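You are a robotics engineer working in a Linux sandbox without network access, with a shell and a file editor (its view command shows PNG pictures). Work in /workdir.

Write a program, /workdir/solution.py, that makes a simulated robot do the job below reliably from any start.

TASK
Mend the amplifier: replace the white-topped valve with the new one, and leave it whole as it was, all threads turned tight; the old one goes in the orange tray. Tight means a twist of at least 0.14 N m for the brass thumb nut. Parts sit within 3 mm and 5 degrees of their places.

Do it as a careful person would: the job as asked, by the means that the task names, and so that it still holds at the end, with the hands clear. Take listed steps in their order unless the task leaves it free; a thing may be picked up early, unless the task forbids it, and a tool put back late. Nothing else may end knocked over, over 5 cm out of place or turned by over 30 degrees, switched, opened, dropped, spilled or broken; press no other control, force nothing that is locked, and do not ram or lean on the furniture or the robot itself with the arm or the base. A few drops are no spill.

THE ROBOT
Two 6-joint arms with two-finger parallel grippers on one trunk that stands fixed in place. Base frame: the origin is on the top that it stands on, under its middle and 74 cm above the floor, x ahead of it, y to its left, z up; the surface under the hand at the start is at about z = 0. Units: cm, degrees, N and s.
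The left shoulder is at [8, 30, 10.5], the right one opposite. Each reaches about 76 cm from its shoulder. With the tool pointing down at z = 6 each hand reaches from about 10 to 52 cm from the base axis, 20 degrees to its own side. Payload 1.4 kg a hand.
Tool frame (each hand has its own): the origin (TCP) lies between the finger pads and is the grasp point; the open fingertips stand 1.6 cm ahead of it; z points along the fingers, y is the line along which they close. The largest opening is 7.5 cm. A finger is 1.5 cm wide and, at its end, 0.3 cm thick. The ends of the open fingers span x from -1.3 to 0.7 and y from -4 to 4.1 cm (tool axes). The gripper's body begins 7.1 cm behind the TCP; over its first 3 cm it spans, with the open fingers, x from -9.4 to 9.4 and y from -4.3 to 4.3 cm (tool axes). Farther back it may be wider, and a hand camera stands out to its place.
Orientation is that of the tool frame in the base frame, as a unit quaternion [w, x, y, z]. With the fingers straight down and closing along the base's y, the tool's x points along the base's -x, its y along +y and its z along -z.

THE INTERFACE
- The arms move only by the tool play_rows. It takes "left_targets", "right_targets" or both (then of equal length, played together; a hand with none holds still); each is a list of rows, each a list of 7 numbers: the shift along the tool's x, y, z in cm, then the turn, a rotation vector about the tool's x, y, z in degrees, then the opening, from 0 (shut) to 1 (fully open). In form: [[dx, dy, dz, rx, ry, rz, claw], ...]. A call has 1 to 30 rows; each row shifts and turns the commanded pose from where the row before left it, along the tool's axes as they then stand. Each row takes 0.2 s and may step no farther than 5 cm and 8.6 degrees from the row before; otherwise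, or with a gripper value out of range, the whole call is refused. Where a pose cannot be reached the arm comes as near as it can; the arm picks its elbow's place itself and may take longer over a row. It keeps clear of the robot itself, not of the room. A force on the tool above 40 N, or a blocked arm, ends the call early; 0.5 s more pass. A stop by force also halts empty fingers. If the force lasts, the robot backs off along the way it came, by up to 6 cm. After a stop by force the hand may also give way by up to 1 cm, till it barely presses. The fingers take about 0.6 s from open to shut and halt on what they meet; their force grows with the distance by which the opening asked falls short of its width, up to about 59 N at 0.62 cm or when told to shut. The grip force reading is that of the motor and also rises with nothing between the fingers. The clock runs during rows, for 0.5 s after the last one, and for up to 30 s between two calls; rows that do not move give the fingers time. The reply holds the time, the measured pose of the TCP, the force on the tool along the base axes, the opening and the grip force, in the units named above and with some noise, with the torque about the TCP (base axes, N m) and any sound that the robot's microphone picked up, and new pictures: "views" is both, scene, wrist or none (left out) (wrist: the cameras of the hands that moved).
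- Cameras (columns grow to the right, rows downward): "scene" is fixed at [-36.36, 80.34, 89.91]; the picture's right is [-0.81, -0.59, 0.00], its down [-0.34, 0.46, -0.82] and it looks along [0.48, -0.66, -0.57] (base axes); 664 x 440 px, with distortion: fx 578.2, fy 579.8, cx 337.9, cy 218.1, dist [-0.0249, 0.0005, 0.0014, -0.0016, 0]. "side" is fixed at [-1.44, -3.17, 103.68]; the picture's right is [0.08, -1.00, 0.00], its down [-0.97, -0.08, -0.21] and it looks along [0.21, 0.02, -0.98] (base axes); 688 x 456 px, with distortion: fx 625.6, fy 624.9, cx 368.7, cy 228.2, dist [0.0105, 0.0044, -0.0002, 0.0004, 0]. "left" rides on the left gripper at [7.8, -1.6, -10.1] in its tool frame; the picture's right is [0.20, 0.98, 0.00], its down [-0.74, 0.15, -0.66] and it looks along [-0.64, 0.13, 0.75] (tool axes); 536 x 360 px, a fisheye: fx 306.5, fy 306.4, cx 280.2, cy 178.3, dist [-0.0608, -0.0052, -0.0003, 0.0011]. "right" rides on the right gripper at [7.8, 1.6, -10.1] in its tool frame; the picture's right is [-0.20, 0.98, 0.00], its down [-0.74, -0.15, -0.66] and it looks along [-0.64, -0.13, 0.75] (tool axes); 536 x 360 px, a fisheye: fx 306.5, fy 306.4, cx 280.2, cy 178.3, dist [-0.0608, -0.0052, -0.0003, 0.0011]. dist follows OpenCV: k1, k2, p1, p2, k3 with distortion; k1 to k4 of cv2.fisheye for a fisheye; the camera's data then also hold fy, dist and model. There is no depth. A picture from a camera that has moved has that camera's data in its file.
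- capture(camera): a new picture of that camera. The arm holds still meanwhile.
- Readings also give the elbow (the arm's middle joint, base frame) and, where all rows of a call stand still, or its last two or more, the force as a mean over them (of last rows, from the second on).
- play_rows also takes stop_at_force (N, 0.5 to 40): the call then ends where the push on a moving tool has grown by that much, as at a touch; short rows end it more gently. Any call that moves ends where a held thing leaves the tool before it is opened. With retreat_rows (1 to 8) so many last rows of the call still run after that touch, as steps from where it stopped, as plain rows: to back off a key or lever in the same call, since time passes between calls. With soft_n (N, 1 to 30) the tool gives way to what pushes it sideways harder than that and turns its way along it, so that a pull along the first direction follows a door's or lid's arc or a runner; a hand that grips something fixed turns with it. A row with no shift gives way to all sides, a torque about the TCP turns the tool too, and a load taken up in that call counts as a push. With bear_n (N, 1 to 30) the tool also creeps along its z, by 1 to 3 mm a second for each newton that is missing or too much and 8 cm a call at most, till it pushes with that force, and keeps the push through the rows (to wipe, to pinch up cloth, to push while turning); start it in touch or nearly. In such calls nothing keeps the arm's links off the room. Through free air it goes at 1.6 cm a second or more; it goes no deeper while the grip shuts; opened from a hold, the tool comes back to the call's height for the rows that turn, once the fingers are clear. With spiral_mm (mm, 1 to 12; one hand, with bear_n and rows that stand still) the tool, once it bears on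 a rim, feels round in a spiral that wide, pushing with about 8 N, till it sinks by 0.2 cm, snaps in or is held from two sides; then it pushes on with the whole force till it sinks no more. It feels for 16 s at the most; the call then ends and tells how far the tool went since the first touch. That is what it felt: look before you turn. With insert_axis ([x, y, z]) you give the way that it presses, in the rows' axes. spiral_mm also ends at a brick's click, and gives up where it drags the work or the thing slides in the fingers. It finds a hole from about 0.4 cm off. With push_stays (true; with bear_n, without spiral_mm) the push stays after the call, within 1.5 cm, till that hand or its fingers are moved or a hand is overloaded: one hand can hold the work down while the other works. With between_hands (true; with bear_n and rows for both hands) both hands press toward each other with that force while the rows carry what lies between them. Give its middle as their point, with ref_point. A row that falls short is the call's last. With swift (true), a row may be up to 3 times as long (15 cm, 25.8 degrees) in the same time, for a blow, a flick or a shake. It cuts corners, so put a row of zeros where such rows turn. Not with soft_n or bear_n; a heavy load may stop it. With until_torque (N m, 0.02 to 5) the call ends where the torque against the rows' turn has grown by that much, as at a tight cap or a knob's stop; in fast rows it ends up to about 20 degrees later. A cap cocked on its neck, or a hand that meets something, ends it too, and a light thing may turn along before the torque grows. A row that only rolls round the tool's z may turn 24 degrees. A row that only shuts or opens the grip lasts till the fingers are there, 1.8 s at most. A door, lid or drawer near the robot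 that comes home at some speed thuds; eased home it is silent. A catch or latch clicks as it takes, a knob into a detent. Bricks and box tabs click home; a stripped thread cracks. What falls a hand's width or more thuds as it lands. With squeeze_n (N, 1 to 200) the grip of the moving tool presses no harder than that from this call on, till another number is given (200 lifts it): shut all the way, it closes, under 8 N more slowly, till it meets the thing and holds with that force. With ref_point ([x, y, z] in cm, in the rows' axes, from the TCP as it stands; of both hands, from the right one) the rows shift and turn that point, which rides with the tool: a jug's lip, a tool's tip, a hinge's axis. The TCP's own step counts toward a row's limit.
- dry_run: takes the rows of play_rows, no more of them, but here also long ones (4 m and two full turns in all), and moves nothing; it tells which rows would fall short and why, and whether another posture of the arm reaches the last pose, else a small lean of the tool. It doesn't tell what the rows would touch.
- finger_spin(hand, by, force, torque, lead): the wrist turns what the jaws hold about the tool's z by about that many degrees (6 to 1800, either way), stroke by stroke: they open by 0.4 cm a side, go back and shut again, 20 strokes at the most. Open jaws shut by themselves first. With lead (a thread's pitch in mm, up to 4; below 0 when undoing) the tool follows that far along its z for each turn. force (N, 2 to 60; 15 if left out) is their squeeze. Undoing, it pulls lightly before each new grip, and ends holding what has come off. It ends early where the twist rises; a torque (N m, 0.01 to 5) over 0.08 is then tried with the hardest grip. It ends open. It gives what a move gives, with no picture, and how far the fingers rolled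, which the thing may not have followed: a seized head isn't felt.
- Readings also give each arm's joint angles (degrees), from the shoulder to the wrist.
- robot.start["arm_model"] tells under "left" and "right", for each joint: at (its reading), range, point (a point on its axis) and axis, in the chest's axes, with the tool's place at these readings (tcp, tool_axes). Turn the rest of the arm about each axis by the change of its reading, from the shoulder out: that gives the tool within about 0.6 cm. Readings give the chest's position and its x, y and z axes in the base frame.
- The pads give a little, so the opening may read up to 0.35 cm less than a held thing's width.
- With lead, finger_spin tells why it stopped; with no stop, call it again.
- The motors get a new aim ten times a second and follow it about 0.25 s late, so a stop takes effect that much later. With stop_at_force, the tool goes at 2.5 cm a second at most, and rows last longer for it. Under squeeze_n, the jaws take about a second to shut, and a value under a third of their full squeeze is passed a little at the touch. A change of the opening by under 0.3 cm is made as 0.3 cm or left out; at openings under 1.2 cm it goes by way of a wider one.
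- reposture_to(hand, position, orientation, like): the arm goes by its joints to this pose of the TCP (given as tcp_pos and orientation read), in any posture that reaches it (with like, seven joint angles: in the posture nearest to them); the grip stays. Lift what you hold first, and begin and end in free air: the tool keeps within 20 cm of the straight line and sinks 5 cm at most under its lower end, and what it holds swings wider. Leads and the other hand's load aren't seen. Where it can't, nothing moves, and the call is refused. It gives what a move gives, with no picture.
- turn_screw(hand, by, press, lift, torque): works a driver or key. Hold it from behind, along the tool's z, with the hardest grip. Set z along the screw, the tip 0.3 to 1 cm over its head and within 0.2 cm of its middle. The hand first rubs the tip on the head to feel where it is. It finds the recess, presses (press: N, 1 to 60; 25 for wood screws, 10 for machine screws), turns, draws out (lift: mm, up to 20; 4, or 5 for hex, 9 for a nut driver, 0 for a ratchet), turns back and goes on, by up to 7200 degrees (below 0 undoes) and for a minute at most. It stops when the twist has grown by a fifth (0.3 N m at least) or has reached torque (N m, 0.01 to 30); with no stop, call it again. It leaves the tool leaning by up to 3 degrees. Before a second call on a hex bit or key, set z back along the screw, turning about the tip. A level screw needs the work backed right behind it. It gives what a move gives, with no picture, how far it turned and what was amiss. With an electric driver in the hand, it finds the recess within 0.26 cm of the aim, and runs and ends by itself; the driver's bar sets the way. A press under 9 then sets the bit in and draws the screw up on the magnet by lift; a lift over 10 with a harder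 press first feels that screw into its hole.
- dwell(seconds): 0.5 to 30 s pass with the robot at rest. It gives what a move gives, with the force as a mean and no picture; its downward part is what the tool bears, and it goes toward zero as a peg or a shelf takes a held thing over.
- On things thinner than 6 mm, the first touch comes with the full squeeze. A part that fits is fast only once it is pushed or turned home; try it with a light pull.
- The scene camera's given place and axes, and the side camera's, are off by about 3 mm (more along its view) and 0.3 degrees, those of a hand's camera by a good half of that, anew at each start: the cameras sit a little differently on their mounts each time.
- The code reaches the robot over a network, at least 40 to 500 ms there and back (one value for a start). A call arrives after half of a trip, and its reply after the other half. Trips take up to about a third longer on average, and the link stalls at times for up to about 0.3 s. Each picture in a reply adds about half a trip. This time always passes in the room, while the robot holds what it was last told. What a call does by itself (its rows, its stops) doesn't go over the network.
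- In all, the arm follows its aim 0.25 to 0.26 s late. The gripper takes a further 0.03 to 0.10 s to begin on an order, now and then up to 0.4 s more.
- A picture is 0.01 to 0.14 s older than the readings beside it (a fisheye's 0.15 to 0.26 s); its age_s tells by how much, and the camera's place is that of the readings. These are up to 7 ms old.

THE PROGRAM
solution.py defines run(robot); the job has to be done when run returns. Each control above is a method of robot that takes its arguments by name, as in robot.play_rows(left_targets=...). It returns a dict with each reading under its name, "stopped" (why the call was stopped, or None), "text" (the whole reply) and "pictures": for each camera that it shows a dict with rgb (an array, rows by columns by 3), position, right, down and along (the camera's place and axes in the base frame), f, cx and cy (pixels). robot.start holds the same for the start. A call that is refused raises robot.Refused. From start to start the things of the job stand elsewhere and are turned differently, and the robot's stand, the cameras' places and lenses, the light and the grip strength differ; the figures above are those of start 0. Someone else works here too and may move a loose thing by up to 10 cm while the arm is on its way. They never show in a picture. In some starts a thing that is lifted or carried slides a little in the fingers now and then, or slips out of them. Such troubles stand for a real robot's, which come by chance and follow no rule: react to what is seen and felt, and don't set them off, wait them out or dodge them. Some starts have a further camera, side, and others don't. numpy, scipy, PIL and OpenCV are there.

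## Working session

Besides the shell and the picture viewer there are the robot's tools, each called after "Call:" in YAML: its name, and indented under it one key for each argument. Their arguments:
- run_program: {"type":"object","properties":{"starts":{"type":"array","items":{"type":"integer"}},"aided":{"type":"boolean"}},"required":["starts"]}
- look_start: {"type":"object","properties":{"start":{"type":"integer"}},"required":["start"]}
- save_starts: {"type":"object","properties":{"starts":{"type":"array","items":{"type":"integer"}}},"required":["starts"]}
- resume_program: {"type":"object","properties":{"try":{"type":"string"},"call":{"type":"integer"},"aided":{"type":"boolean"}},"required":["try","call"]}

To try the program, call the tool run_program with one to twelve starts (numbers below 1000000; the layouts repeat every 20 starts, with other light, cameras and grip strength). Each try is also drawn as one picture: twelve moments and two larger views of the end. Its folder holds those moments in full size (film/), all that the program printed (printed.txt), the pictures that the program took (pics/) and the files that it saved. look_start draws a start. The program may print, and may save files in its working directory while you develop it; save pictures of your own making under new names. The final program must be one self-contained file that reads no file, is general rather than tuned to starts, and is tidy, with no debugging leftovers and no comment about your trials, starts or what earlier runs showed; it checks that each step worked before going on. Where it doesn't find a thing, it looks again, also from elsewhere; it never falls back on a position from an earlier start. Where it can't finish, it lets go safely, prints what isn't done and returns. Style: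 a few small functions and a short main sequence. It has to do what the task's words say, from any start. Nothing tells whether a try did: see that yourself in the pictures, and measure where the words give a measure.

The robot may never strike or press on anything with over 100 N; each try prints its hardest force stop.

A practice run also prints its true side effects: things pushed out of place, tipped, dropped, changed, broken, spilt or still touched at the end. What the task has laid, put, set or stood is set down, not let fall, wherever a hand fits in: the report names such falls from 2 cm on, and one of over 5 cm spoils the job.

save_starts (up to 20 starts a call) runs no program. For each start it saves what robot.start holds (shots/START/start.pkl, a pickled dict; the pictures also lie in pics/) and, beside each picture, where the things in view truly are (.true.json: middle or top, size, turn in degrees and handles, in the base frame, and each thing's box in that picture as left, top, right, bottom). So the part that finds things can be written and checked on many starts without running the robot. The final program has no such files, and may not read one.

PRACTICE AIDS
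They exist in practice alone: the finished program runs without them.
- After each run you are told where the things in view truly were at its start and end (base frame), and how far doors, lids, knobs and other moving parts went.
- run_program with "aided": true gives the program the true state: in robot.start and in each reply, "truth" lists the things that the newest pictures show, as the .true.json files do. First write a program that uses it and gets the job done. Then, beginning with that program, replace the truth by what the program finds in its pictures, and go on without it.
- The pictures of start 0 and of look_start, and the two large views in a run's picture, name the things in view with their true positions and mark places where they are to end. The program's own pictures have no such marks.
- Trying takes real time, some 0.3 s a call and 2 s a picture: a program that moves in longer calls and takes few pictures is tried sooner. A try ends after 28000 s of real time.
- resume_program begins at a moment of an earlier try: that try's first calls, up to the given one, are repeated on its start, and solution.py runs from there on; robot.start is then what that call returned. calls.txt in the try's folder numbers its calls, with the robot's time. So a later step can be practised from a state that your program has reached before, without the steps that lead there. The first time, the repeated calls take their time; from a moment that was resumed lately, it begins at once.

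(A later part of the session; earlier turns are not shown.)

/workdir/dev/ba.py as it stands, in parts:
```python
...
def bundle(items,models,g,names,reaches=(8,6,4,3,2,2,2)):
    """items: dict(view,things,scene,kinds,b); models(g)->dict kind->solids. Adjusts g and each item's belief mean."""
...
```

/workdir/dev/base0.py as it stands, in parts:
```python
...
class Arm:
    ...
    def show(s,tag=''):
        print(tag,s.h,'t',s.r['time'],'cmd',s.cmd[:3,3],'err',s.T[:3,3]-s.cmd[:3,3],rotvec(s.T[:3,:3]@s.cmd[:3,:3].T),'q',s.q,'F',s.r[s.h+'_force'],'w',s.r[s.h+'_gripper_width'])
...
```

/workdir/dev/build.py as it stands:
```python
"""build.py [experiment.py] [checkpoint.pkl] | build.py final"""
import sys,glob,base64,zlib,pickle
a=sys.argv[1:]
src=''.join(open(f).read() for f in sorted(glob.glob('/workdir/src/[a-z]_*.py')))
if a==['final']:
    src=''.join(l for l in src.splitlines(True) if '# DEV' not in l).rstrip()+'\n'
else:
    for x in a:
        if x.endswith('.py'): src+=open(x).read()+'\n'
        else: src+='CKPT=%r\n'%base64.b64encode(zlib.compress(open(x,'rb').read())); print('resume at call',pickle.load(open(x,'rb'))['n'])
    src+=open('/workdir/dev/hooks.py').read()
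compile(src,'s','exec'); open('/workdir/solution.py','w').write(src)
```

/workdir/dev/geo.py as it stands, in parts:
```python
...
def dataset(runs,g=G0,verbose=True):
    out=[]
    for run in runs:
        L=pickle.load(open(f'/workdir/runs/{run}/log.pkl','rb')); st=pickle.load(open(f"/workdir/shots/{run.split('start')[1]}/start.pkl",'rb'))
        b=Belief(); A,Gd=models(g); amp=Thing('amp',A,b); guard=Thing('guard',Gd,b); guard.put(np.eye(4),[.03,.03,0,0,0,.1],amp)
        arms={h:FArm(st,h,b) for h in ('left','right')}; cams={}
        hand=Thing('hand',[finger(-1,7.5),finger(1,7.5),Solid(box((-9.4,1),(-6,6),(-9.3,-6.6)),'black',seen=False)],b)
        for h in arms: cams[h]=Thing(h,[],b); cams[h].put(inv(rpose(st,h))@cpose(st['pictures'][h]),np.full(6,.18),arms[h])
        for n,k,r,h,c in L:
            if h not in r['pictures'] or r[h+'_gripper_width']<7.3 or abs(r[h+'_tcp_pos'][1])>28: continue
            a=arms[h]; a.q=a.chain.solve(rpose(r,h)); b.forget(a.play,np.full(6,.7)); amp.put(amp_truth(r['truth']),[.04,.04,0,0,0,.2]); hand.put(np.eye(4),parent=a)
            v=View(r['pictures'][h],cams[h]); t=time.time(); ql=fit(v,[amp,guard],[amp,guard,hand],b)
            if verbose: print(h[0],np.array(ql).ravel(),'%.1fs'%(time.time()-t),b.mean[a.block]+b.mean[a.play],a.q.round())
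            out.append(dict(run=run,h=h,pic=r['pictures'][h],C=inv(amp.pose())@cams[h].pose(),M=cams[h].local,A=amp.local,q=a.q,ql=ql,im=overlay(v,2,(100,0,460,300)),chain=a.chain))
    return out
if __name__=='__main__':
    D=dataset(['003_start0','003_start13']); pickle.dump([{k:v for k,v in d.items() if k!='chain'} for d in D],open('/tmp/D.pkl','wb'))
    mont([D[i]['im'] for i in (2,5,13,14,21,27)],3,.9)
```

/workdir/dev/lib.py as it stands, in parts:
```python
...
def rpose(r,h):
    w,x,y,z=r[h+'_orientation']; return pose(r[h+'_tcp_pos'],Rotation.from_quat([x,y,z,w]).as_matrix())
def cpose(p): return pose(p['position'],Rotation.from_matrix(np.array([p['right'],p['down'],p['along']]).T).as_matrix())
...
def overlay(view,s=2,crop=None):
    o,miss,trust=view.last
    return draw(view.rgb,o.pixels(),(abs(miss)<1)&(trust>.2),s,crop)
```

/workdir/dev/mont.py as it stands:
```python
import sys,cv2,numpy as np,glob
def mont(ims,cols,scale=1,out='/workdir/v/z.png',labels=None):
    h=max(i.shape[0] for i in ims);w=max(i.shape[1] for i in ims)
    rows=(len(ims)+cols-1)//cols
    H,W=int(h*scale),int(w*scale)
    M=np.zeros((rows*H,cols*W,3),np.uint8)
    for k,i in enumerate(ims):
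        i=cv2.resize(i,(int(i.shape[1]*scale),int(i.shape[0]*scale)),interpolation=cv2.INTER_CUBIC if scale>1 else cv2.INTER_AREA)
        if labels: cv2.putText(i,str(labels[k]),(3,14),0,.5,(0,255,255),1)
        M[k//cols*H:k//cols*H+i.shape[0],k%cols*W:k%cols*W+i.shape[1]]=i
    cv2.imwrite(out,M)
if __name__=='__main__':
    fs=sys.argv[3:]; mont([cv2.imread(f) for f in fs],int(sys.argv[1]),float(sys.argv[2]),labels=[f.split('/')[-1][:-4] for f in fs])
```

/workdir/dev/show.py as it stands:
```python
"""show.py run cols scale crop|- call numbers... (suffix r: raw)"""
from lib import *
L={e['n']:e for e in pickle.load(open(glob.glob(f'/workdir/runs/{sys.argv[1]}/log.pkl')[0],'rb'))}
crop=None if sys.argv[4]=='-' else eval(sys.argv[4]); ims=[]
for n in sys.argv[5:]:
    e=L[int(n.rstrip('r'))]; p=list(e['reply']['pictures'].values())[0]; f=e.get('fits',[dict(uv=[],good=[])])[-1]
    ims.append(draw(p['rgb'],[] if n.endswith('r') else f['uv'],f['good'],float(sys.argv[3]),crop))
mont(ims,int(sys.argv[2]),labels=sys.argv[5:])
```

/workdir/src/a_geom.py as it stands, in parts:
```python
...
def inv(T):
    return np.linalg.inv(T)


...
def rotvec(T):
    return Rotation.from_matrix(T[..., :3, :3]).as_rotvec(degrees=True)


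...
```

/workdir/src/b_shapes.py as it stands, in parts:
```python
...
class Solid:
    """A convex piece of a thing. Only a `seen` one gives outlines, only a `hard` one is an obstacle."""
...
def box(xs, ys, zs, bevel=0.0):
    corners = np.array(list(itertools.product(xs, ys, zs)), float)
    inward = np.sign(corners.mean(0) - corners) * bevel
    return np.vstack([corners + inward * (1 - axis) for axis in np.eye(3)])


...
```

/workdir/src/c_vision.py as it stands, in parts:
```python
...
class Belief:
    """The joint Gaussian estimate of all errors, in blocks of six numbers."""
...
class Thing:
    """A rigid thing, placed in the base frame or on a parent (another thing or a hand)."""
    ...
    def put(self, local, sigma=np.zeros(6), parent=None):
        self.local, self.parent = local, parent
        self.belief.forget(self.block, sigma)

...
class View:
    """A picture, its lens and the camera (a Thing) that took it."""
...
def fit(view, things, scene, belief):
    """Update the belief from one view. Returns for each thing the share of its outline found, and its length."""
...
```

View /workdir/v/z.png

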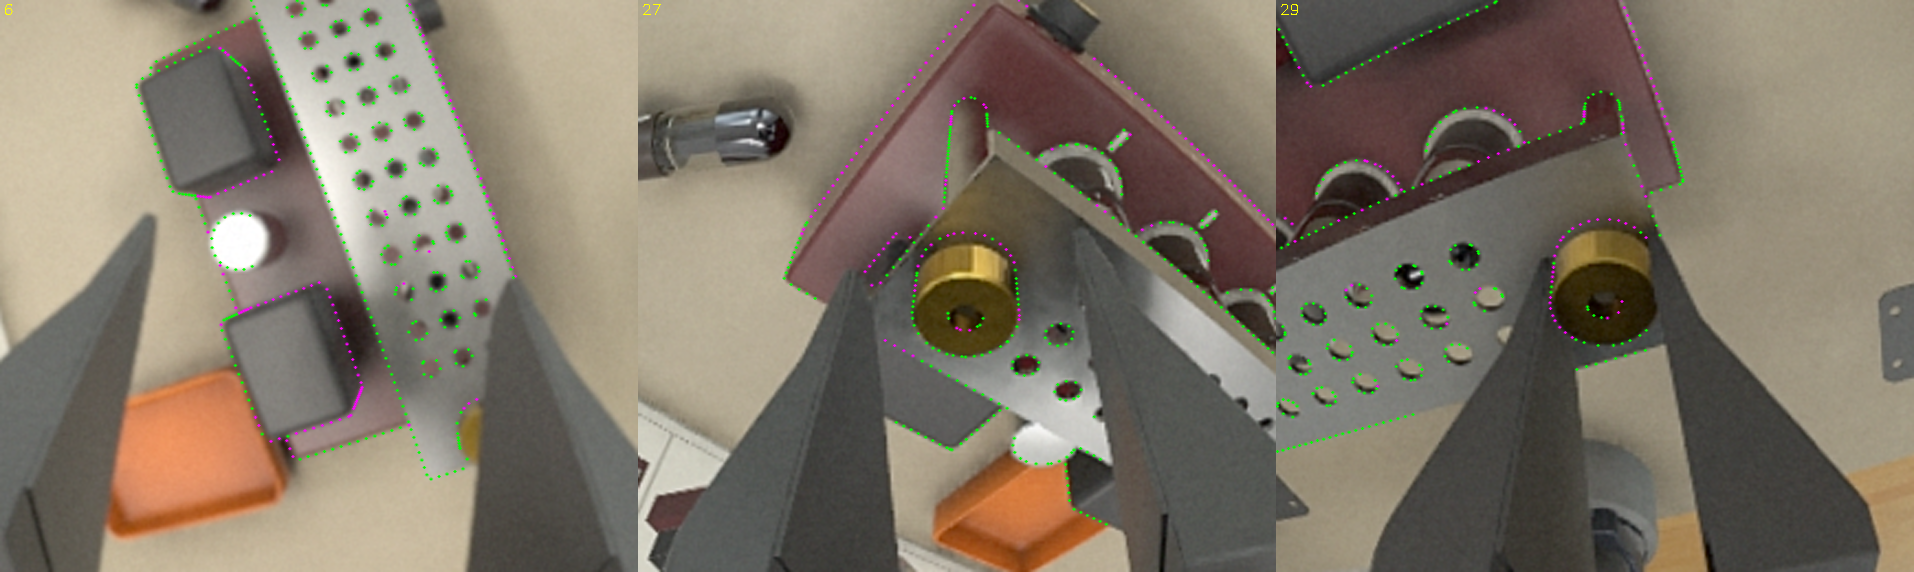

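```bash
cd /workdir/dev
cat > /tmp/b.py <<'E'
import sys; sys.path.insert(0,'/workdir/dev')
from lib import *
ims=[]
for h in ('left','right'):
    S=[pickle.load(open(f'/workdir/shots/{i}/start.pkl','rb')) for i in range(20)]
    M=np.array([inv(rpose(s,h))@cpose(s['pictures'][h]) for s in S]); print(M[:,:3,3].mean(0),M[:,:3,3].std(0),rotvec(M).mean(0),rotvec(M).std(0),{(s['pictures'][h]['f'],s['pictures'][h]['cx']) for s in S})
    I=np.array([s['pictures'][h]['rgb'].mean(2) for s in S]); I=np.log(I+10)
    E=np.array([np.hypot(cv2.Sobel(i,-1,1,0),cv2.Sobel(i,-1,0,1)) for i in I])
    ims.append(np.clip(np.dstack([E[1],E[2],E[3]])*120,0,255).astype(np.uint8)[100:,50:500])
mont(ims,2,1.6)
E
python3 /tmp/b.py
```

```text
[  7.76  -1.6  -10.12] [0.02 0.02 0.02] [-34.32 -27.96  74.72] [0.07 0.08 0.06] {(306.5, 280.2)}
[  7.76   1.59 -10.1 ] [0.05 0.06 0.02] [-29.51 -36.18  96.83] [0.08 0.07 0.08] {(306.5, 280.2)}
```

View /workdir/v/z.png

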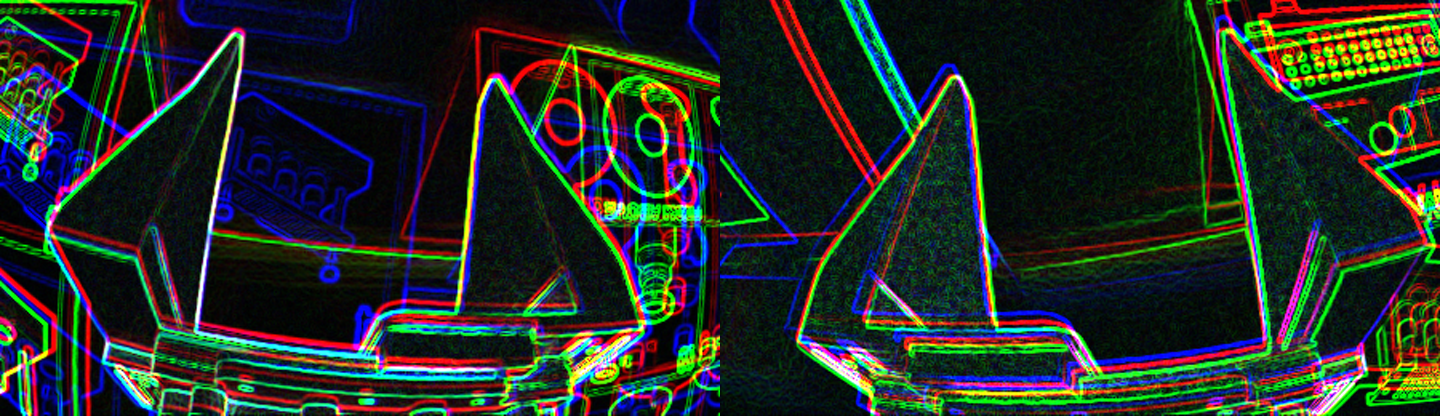

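Call:
save_starts:
  starts: [20,21,22,23,24,25,26,27,28,29,30,31,32,33,34,35,36,37,38,39]

```text
shots/20: start.pkl, pics/000_scene.true.json, pics/000_right.true.json, pics/000_left.true.json, pics/000_side.true.json
shots/21: start.pkl, pics/000_scene.true.json, pics/000_right.true.json, pics/000_left.true.json, pics/000_side.true.json
shots/22: start.pkl, pics/000_scene.true.json, pics/000_right.true.json, pics/000_left.true.json, pics/000_side.true.json
shots/23: start.pkl, pics/000_scene.true.json, pics/000_right.true.json, pics/000_left.true.json, pics/000_side.true.json
shots/24: start.pkl, pics/000_scene.true.json, pics/000_right.true.json, pics/000_left.true.json, pics/000_side.true.json
shots/25: start.pkl, pics/000_scene.true.json, pics/000_right.true.json, pics/000_left.true.json, pics/000_side.true.json
shots/26: start.pkl, pics/000_scene.true.json, pics/000_right.true.json, pics/000_left.true.json, pics/000_side.true.json
shots/27: start.pkl, pics/000_scene.true.json, pics/000_right.true.json, pics/000_left.true.json, pics/000_side.true.json
shots/28: start.pkl, pics/000_scene.true.json, pics/000_right.true.json, pics/000_left.true.json, pics/000_side.true.json
shots/29: start.pkl, pics/000_scene.true.json, pics/000_right.true.json, pics/000_left.true.json, pics/000_side.true.json
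shots/30: start.pkl, pics/000_scene.true.json, pics/000_right.true.json, pics/000_left.true.json, pics/000_side.true.json
shots/31: start.pkl, pics/000_scene.true.json, pics/000_right.true.json, pics/000_left.true.json, pics/000_side.true.json
shots/32: start.pkl, pics/000_scene.true.json, pics/000_right.true.json, pics/000_left.true.json, pics/000_side.true.json
shots/33: start.pkl, pics/000_scene.true.json, pics/000_right.true.json, pics/000_left.true.json, pics/000_side.true.json
shots/34: start.pkl, pics/000_scene.true.json, pics/000_right.true.json, pics/000_left.true.json, pics/000_side.true.json
shots/35: start.pkl, pics/000_scene.true.json, pics/000_right.true.json, pics/000_left.true.json, pics/000_side.true.json
shots/36: start.pkl, pics/000_scene.true.json, pics/000_right.true.json, pics/000_left.true.json, pics/000_side.true.json
shots/37: start.pkl, pics/000_scene.true.json, pics/000_right.true.json, pics/000_left.true.json, pics/000_side.true.json
shots/38: start.pkl, pics/000_scene.true.json, pics/000_right.true.json, pics/000_left.true.json, pics/000_side.true.json
shots/39: start.pkl, pics/000_scene.true.json, pics/000_right.true.json, pics/000_left.true.json, pics/000_side.true.json
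```

```bash
cd /workdir/dev; cat > fing.py <<'E'
from ba import *
g=dict(xf=.6,zt=1.65,xb=-.7,zb=1.7,y0=0,t0=.3,xf1=.7,t1=.9,zk=-1.0,xb1=-2.2,yb1=0.05,xf2=.9,t2=2.8,xb2=-5.0,yb2=.15,rz=-6.6,rx=-4.4)
def models(g,w):
    g=type('G',(),g)
    waist=[(g.xf1,g.yb1,g.zk),(g.xf1,g.t1,g.zk),(g.xb1,g.yb1,g.zk),(g.xb1,.5,g.zk)]
    tip=[(g.xf,g.y0,g.zt),(g.xf,g.t0,g.zt),(g.xb,g.y0,g.zb),(g.xb,g.t0,g.zb)]
    root=[(g.xf2,.25,-5.4),(g.xf2,g.t2,-5.4),(g.xb2,g.yb2,-3.6),(g.xb2,1,-3.6)]
    heel=root+[(1,.3,-7),(1,2.9,-7),(1,2.9,-5.4),(-7,.3,-7),(-7,.3,-4.8),(-7,2.7,-7)]
    S=[Solid((np.array(p)+[0,w/2,0])*[1,s,1],'black',seen=seen) for s in (-1,1) for p,seen in ((tip+waist,True),(waist+root,True),(heel,False))]
    return S+[Solid(box((-9.4,1.2),(-6,6),(-9.3,-6.3)),'black',seen=False)]
items=[];W={}
def add(r,h,b=None,cam=None):
    if b is None: b=Belief(); cam=Thing('c',[],b); cam.put(inv(rpose(r,h))@cpose(r['pictures'][h]),np.full(6,.18))
    hand=Thing('h',[],b); hand.put(np.eye(4)); w=round(r[h+'_gripper_width']*20)/20; W[w]=1
    items.append(dict(b=b,view=View(r['pictures'][h],cam),things=[hand],scene=[hand],kinds=[(hand,w)])); return b,cam
for i in range(40):
    s=pickle.load(open(f'/workdir/shots/{i}/start.pkl','rb'))
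    for h in ('left','right'): add(s,h)
for run in ('003_start0','003_start13'):
    L=pickle.load(open(f'/workdir/runs/{run}/log.pkl','rb'))
    for r in [r for n,k,r,h,c in L if 'right' in r['pictures']][-6:]: add(r,'right')
bundle(items,lambda g:{w:models(g,w) for w in W},g,[k for k in g if k[0]!='r'],(9,9,7,5,4,3,2,2))
X=np.array([it['b'].mean[:6] for it in items]); print(X[:80:2].mean(0),X[1:80:2].mean(0),X[:80].std(0)); print(X[80:])
ims=[]
for i in (2,82,84):
    it=items[i]; print(fit(it['view'],it['things'],it['scene'],it['b'])); ims.append(overlay(it['view'],1.6,(70,90,470,340)))
mont(ims,3)
E
python3 fing.py
```

```text
inl 0.34 {'xf': 0.776, 'zt': 1.17, 'xb': -0.362, 'zb': 0.911, 'y0': -0.169, 't0': 0.449, 'xf1': 0.713, 't1': 0.414, 'zk': -1.06, 'xb1': -1.786, 'yb1': -0.203, 'xf2': 0.901, 't2': 2.719, 'xb2': -5.484, 'yb2': 0.3}
[ 0.07  0.05 -0.01 -0.02  0.01  0.05] [-0.03  0.02  0.05 -0.01 -0.01 -0.03] [0.12 0.09 0.18 0.02 0.03 0.04]
[[ 0.11 -0.08  0.22  0.04  0.04  0.01]
 [ 0.07 -0.05  0.43  0.03  0.05 -0.05]
 [ 0.06 -0.08  0.46  0.02  0.04 -0.1 ]
 [ 0.07  0.    0.21 -0.    0.02 -0.04]
 [ 0.03  0.19  0.01 -0.04  0.   -0.01]
 [ 0.08 -0.08  0.01  0.02  0.03  0.01]
 [-0.19  0.04  0.21 -0.01 -0.05 -0.05]
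 [-0.21  0.02  0.47 -0.01 -0.04 -0.06]
 [-0.22  0.02  0.52  0.   -0.02 -0.11]
 [-0.18  0.09  0.2  -0.01 -0.03 -0.01]
 [-0.18  0.09  0.02 -0.02 -0.04  0.  ]
 [-0.22  0.05 -0.02 -0.02 -0.06 -0.01]]
[(np.float64(0.5314285714285715), np.int64(175))]
[(np.float64(0.3696682464454976), np.int64(211))]
[(np.float64(0.22988505747126436), np.int64(87))]
```

View /workdir/v/z.png

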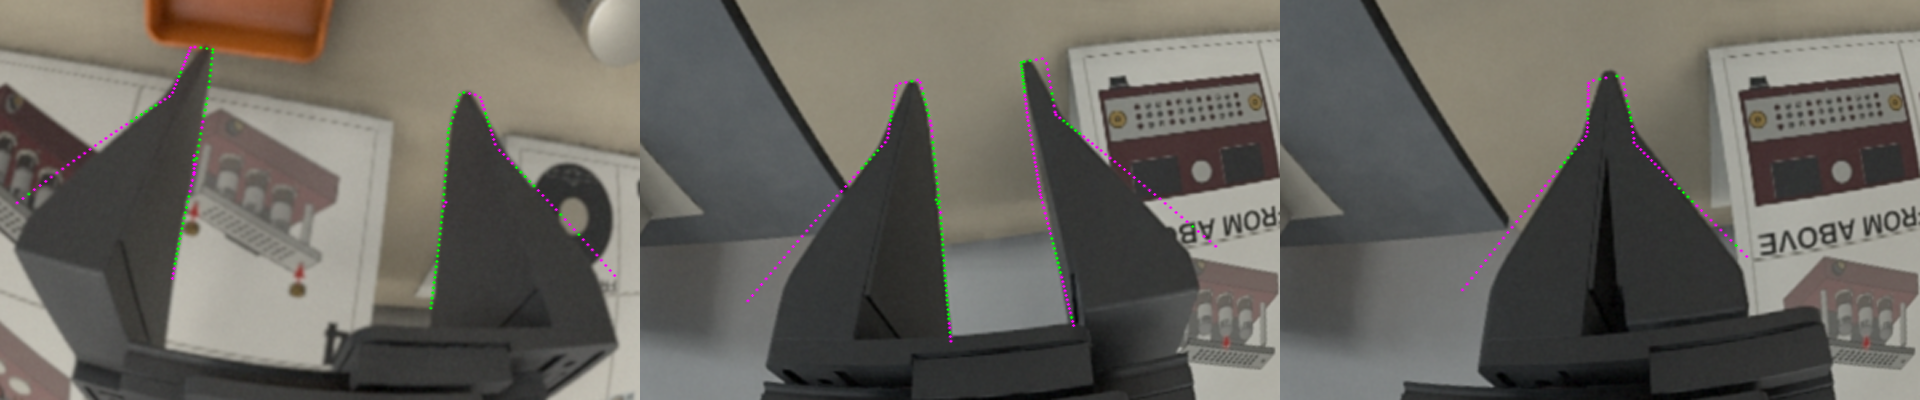

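```bash
cd /workdir; ls; ls src dev runs; wc -l src/* dev/*.py
```

```text
dev
pics
runs
shots
solution.py
src
start0
v
dev:
ba.py
base0.py
build.py
e1.py
fing.py
geo.py
hooks.py
lib.py
mont.py
show.py
vis0.py
x0.py
x1.py

runs:
002_start0
003_start0
003_start13
004_start13
005_start16

src:
a_geom.py
b_shapes.py
c_vision.py
d_kin.py
e_arm.py
f_world.py
   75 src/a_geom.py
  139 src/b_shapes.py
  216 src/c_vision.py
   66 src/d_kin.py
  199 src/e_arm.py
   49 src/f_world.py
   30 dev/ba.py
  102 dev/base0.py
   12 dev/build.py
   26 dev/e1.py
   27 dev/fing.py
   41 dev/geo.py
   50 dev/hooks.py
   24 dev/lib.py
   13 dev/mont.py
    8 dev/show.py
   48 dev/vis0.py
   24 dev/x0.py
   16 dev/x1.py
 1165 total
```

```bash
cd /workdir; cat src/a_geom.py src/b_shapes.py
```

```text
"""Replace the white-topped valve of the amplifier.

Every thing has a model of convex solids. Its outline is fitted to the pictures by a Kalman filter that also
learns how far the arms and the cameras are from their readings. Units: cm, degrees, N.
"""
import itertools
import re

import cv2
import numpy as np
from scipy import ndimage
from scipy.spatial import ConvexHull
from scipy.spatial.transform import Rotation

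UP = np.array([0.0, 0.0, 1.0])


class Failed(Exception):
    """A step did not work."""


# ---------------------------------------------------------------- geometry

def pose(p=(0, 0, 0), r=(0, 0, 0)):
    """A 4 x 4 pose from a position and a rotation vector or matrix."""
    T = np.eye(4)
    T[:3, :3] = r if np.ndim(r) == 2 else cv2.Rodrigues(np.radians(np.asarray(r, float)))[0]
    T[:3, 3] = p
    return T


def inv(T):
    return np.linalg.inv(T)


def norm(v):
    return np.linalg.norm(v, axis=-1)


def unit(v):
    return np.asarray(v, float) / (norm(v)[..., None] + 1e-12)


def rotvec(T):
    return Rotation.from_matrix(T[..., :3, :3]).as_rotvec(degrees=True)


def apply(T, points):
    return np.asarray(points, float) @ T[:3, :3].T + T[:3, 3]


def raised(T, height):
    return pose(UP * height) @ T


def heading(v):
    return np.degrees(np.arctan2(v[1], v[0]))


def lean(T):
    """The angle between the z axis of a pose and the vertical."""
    return np.degrees(np.arccos(np.clip(T[2, 2], -1, 1)))


def angle_about(axis, a, b):
    return np.degrees(np.arctan2(np.cross(a, b) @ axis, np.sum(a * b, -1) - (a @ axis) * (b @ axis)))


def between(A, B, step=0.5, turn=3.0):
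    """Poses on the straight way from A (left out) to B."""
    shift, spin = B[:3, 3] - A[:3, 3], rotvec(inv(A) @ B)
    n = int(np.ceil(max(1, norm(shift) / step, norm(spin) / turn)))
    return np.array([pose(shift * k / n) @ A @ pose(r=spin * k / n) for k in range(1, n + 1)])


# ---------------------------------------------------------------- models of the things

COLOURS = {"table": (165, 150, 125), "maroon": (100, 55, 58), "black": (58, 58, 57), "metal": (165, 165, 165),
           "white": (175, 173, 165), "brass": (170, 130, 30), "wood": (160, 112, 68), "orange": (185, 78, 22),
           "brown": (48, 36, 32), "glass": (110, 102, 88), "getter": (45, 44, 46), "hole": (70, 60, 58),
           "bore": (75, 52, 26)}


class Solid:
    """A convex piece of a thing. Only a `seen` one gives outlines, only a `hard` one is an obstacle."""

    def __init__(self, points, colour, seen=True, hard=True):
        points = np.asarray(points, float)
        hull = ConvexHull(points)
        self.planes, face = np.unique(hull.equations.round(5) + 0.0, axis=0, return_inverse=True)
        face = face.ravel()
        edges = [(*np.delete(hull.simplices[i], k), face[i], face[j])
                 for i, row in enumerate(hull.neighbors) for k, j in enumerate(row) if face[i] < face[j]]
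        self.ends, self.faces = points[np.array(edges)[:, :2]], np.array(edges)[:, 2:]
        self.centre = points.mean(0)
        self.radius = norm(points - self.centre).max()
        self.colour, self.seen, self.hard = colour, seen, hard

    def outline(self, eye, spacing):
        """Points on the silhouette and the direction of the edge at each."""
        facing = (self.planes @ [*eye, 1] > 0)[self.faces]
        a, b = self.ends[facing[:, 0] != facing[:, 1]].transpose(1, 0, 2)
        reach = np.cumsum(norm(b - a))
        if not len(reach):
            return a, a
        n = int(max(6, reach[-1] / spacing))
        at = (np.arange(n) + 0.5) * reach[-1] / n
        k = np.searchsorted(reach, at)
        along = unit(b - a)[k]
        return b[k] - along * (reach[k] - at)[:, None], along

    def depth(self, eye, rays):
        """How far along each ray the solid is met (inf where it is missed)."""
        out = np.full(len(rays), np.inf)
        towards = self.centre - eye
        near = towards @ towards - (rays @ towards) ** 2 < self.radius ** 2
        slope = rays[near] @ self.planes[:, :3].T + 1e-12
        t = -(self.planes @ [*eye, 1]) / slope
        enter, leave = np.where(slope < 0, t, 0).max(1), np.where(slope > 0, t, np.inf).min(1)
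        out[near] = np.where((enter < leave) & (enter > 0), enter, np.inf)
        return out

    def distance(self, points):
        return (points @ self.planes[:, :3].T + self.planes[:, 3]).max(-1)


def box(xs, ys, zs, bevel=0.0):
    corners = np.array(list(itertools.product(xs, ys, zs)), float)
    inward = np.sign(corners.mean(0) - corners) * bevel
    return np.vstack([corners + inward * (1 - axis) for axis in np.eye(3)])


def lathe(profile, x=0.0, y=0.0, sides=20):
    """A round body from (radius, z) pairs."""
    a = np.arange(sides) * 2 * np.pi / sides
    grow = 1 + (np.pi / sides) ** 2 / 3
    return np.vstack([np.c_[x + r * grow * np.cos(a), y + r * grow * np.sin(a), np.full(sides, z)] for r, z in profile])


def rod(radius, low, high, x=0.0, y=0.0, sides=20):
    return lathe([(radius, low), (radius, high)], x, y, sides)


# The amplifier's frame lies on the table under the middle socket: x along the row of valves, y to the back.
# The guard's frame lies on its top, a nut's on its underside, a valve's at its pin tips with x to its mark.
SOCKETS, STUDS = (-5.0, 0.0, 5.0), (-9.7, 9.7)
SEAT_Z, GUARD_Z, STUD_Z = 4.0, 14.8, 16.0
PIN_LENGTH, VALVE_LENGTH, GUARD_DEPTH, HOLDER_Z = 1.4, 9.6, 1.4, 3.4


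def amplifier_solids():
    solids = [Solid(box((-11.45, 11.45), (-3.755, 10.165), (0.49, 5), 0.1), "maroon"),
              Solid(rod(1.28, 5, 9.12, 0, 7.67, 12), "metal", seen=False),
              Solid(rod(1.28, 9.12, 9.13, 0, 7.67), "metal", hard=False),
              Solid(box((7.6, 9.8), (-5.7, -3.8), (1.6, 3.8)), "black", seen=False)]
    for x in (-6, 6):
        solids.append(Solid(box((x - 2.94, x + 2.94), (5.35, 9.65), (4.8, 9.93), 0.2), "black"))
    for x in STUDS:
        solids += [Solid(rod(0.59, 5, 14.6, x, 0, 12), "metal"), Solid(rod(0.25, 14.6, STUD_Z, x, 0, 10), "metal")]
    for x in SOCKETS:
        solids += [Solid(rod(1.76, 5, 5.39, x), "white", hard=False),
                   Solid(box((x - 0.15, x + 0.15), (-2.95, -2.1), (5, 5.02)), "white", hard=False)]
    return solids


def guard_solids():
    solids = [Solid(box((-11, 11), (-2.6, 2.6), (-0.2, 0)), "metal")]
    solids += [Solid(box((-11, 11), (s * 2.6, s * 2.4), (-GUARD_DEPTH, -0.1)), "metal") for s in (-1, 1)]
    holes = [(1.4 * i, 1.2 * j) for i in range(-5, 6) for j in (-1, 0, 1)] + [(x, 0) for x in STUDS]
    return solids + [Solid(rod(0.335, 0, 0.01, x, y, 10), "hole", hard=False) for x, y in holes]


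def nut_solids():
    return [Solid(rod(1.055, 0, 1.46), "brass"), Solid(rod(0.34, -0.01, 1.47, sides=10), "bore", hard=False)]


def valve_solids(top="getter"):
    dome = [(1.4, 7.1)] + [(1.4 * np.cos(a), 8.2 + 1.4 * np.sin(a)) for a in np.radians([0, 20, 40, 60, 80])]
    solids = [Solid(rod(1.49, PIN_LENGTH, 3.8), "brown"), Solid(rod(1.38, 3.8, 7.1, sides=12), "glass", seen=False),
              Solid(lathe(dome, sides=16), top)]
    for x, y in itertools.product((-0.58, 0.58), repeat=2):
        solids.append(Solid(lathe([(0.08, 0), (0.17, 0.15), (0.17, PIN_LENGTH)], x, y, 8), "brass"))
    return solids + [Solid(box((1.48, 1.52), (-0.12, 0.12), (1.8, 3.4)), "white", hard=False)]


def holder_solids():
    return [Solid(rod(3.4, 0, HOLDER_Z, sides=28), "wood"), Solid(rod(1.58, HOLDER_Z, HOLDER_Z + 0.01), "bore", hard=False)]


def tray_solids():
    walls = [box((s * 3.8, s * 4.25), (-6.25, 6.25), (0, 2.8)) for s in (-1, 1)]
    walls += [box((-4.25, 4.25), (s * 5.8, s * 6.25), (0, 2.8)) for s in (-1, 1)]
    shell = np.vstack([lathe([(0.9, 0), (1.05, 2.8)], x, y, 12) for x in (-3.2, 3.2) for y in (-5.2, 5.2)])
    return [Solid(shell, "orange", hard=False)] + [Solid(w, None, seen=False) for w in walls]


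def hand_solids(width):
    finger = np.array([(0.5, 0, 1.75), (0.5, 0.3, 1.75), (-0.7, 0, 1.9), (-0.7, 0.3, 1.9), (1, 0, -6.5), (1, 2.7, -6.5),
                       (-4.9, 0, -3.5), (-4.9, 1.5, -3.5), (-5, 0, -7), (-5, 2.7, -7), (1, 2.9, -5.5)]) + [0, width / 2, 0]
    pieces = [finger, finger * [1, -1, 1], box((-9.4, 1), (-6, 6), (-9.3, -6.6))]
    return [Solid(points, "black", seen=False) for points in pieces]


def hand_balls(width, camera_y):
    """Balls (x, y, z, radius) that fill a hand, in the tool frame."""
    finger = [(0.4, 1.45, 0.2), (-0.7, 1.45, 0.2), (0.4, 0.3, 0.35), (-1.1, 0.3, 0.35), (0.3, -1.2, 0.5), (-1.9, -1.2, 0.5),
              (0, -2.7, 0.8), (-2.9, -2.7, 0.8), (-0.3, -4.3, 1.2), (-4.5, -4.5, 1.1), (-0.4, -6, 1.45), (-3, -6, 1.45),
              (-6.3, -5.8, 1.3), (-8.5, -6.3, 1.3)]
    balls = [(x, s * (width / 2 + r), z, r) for x, z, r in finger for s in (-1, 1)]
    balls += [(x, y, -8.4, 1.7) for x in (-8, -4.4, -0.7) for y in (-3, 0, 3)]
    balls += [(-4.4, 0, z, 3.3) for z in (-11.5, -15, -18.5)] + [(-8.3, 0, -10.3, 1.5)]
    return np.array(balls + [(x, camera_y * x / 8, -12.3, 1.1) for x in (1.5, 3.5, 5.5)] + [(8.7, camera_y, -11.5, 2.3)])
```

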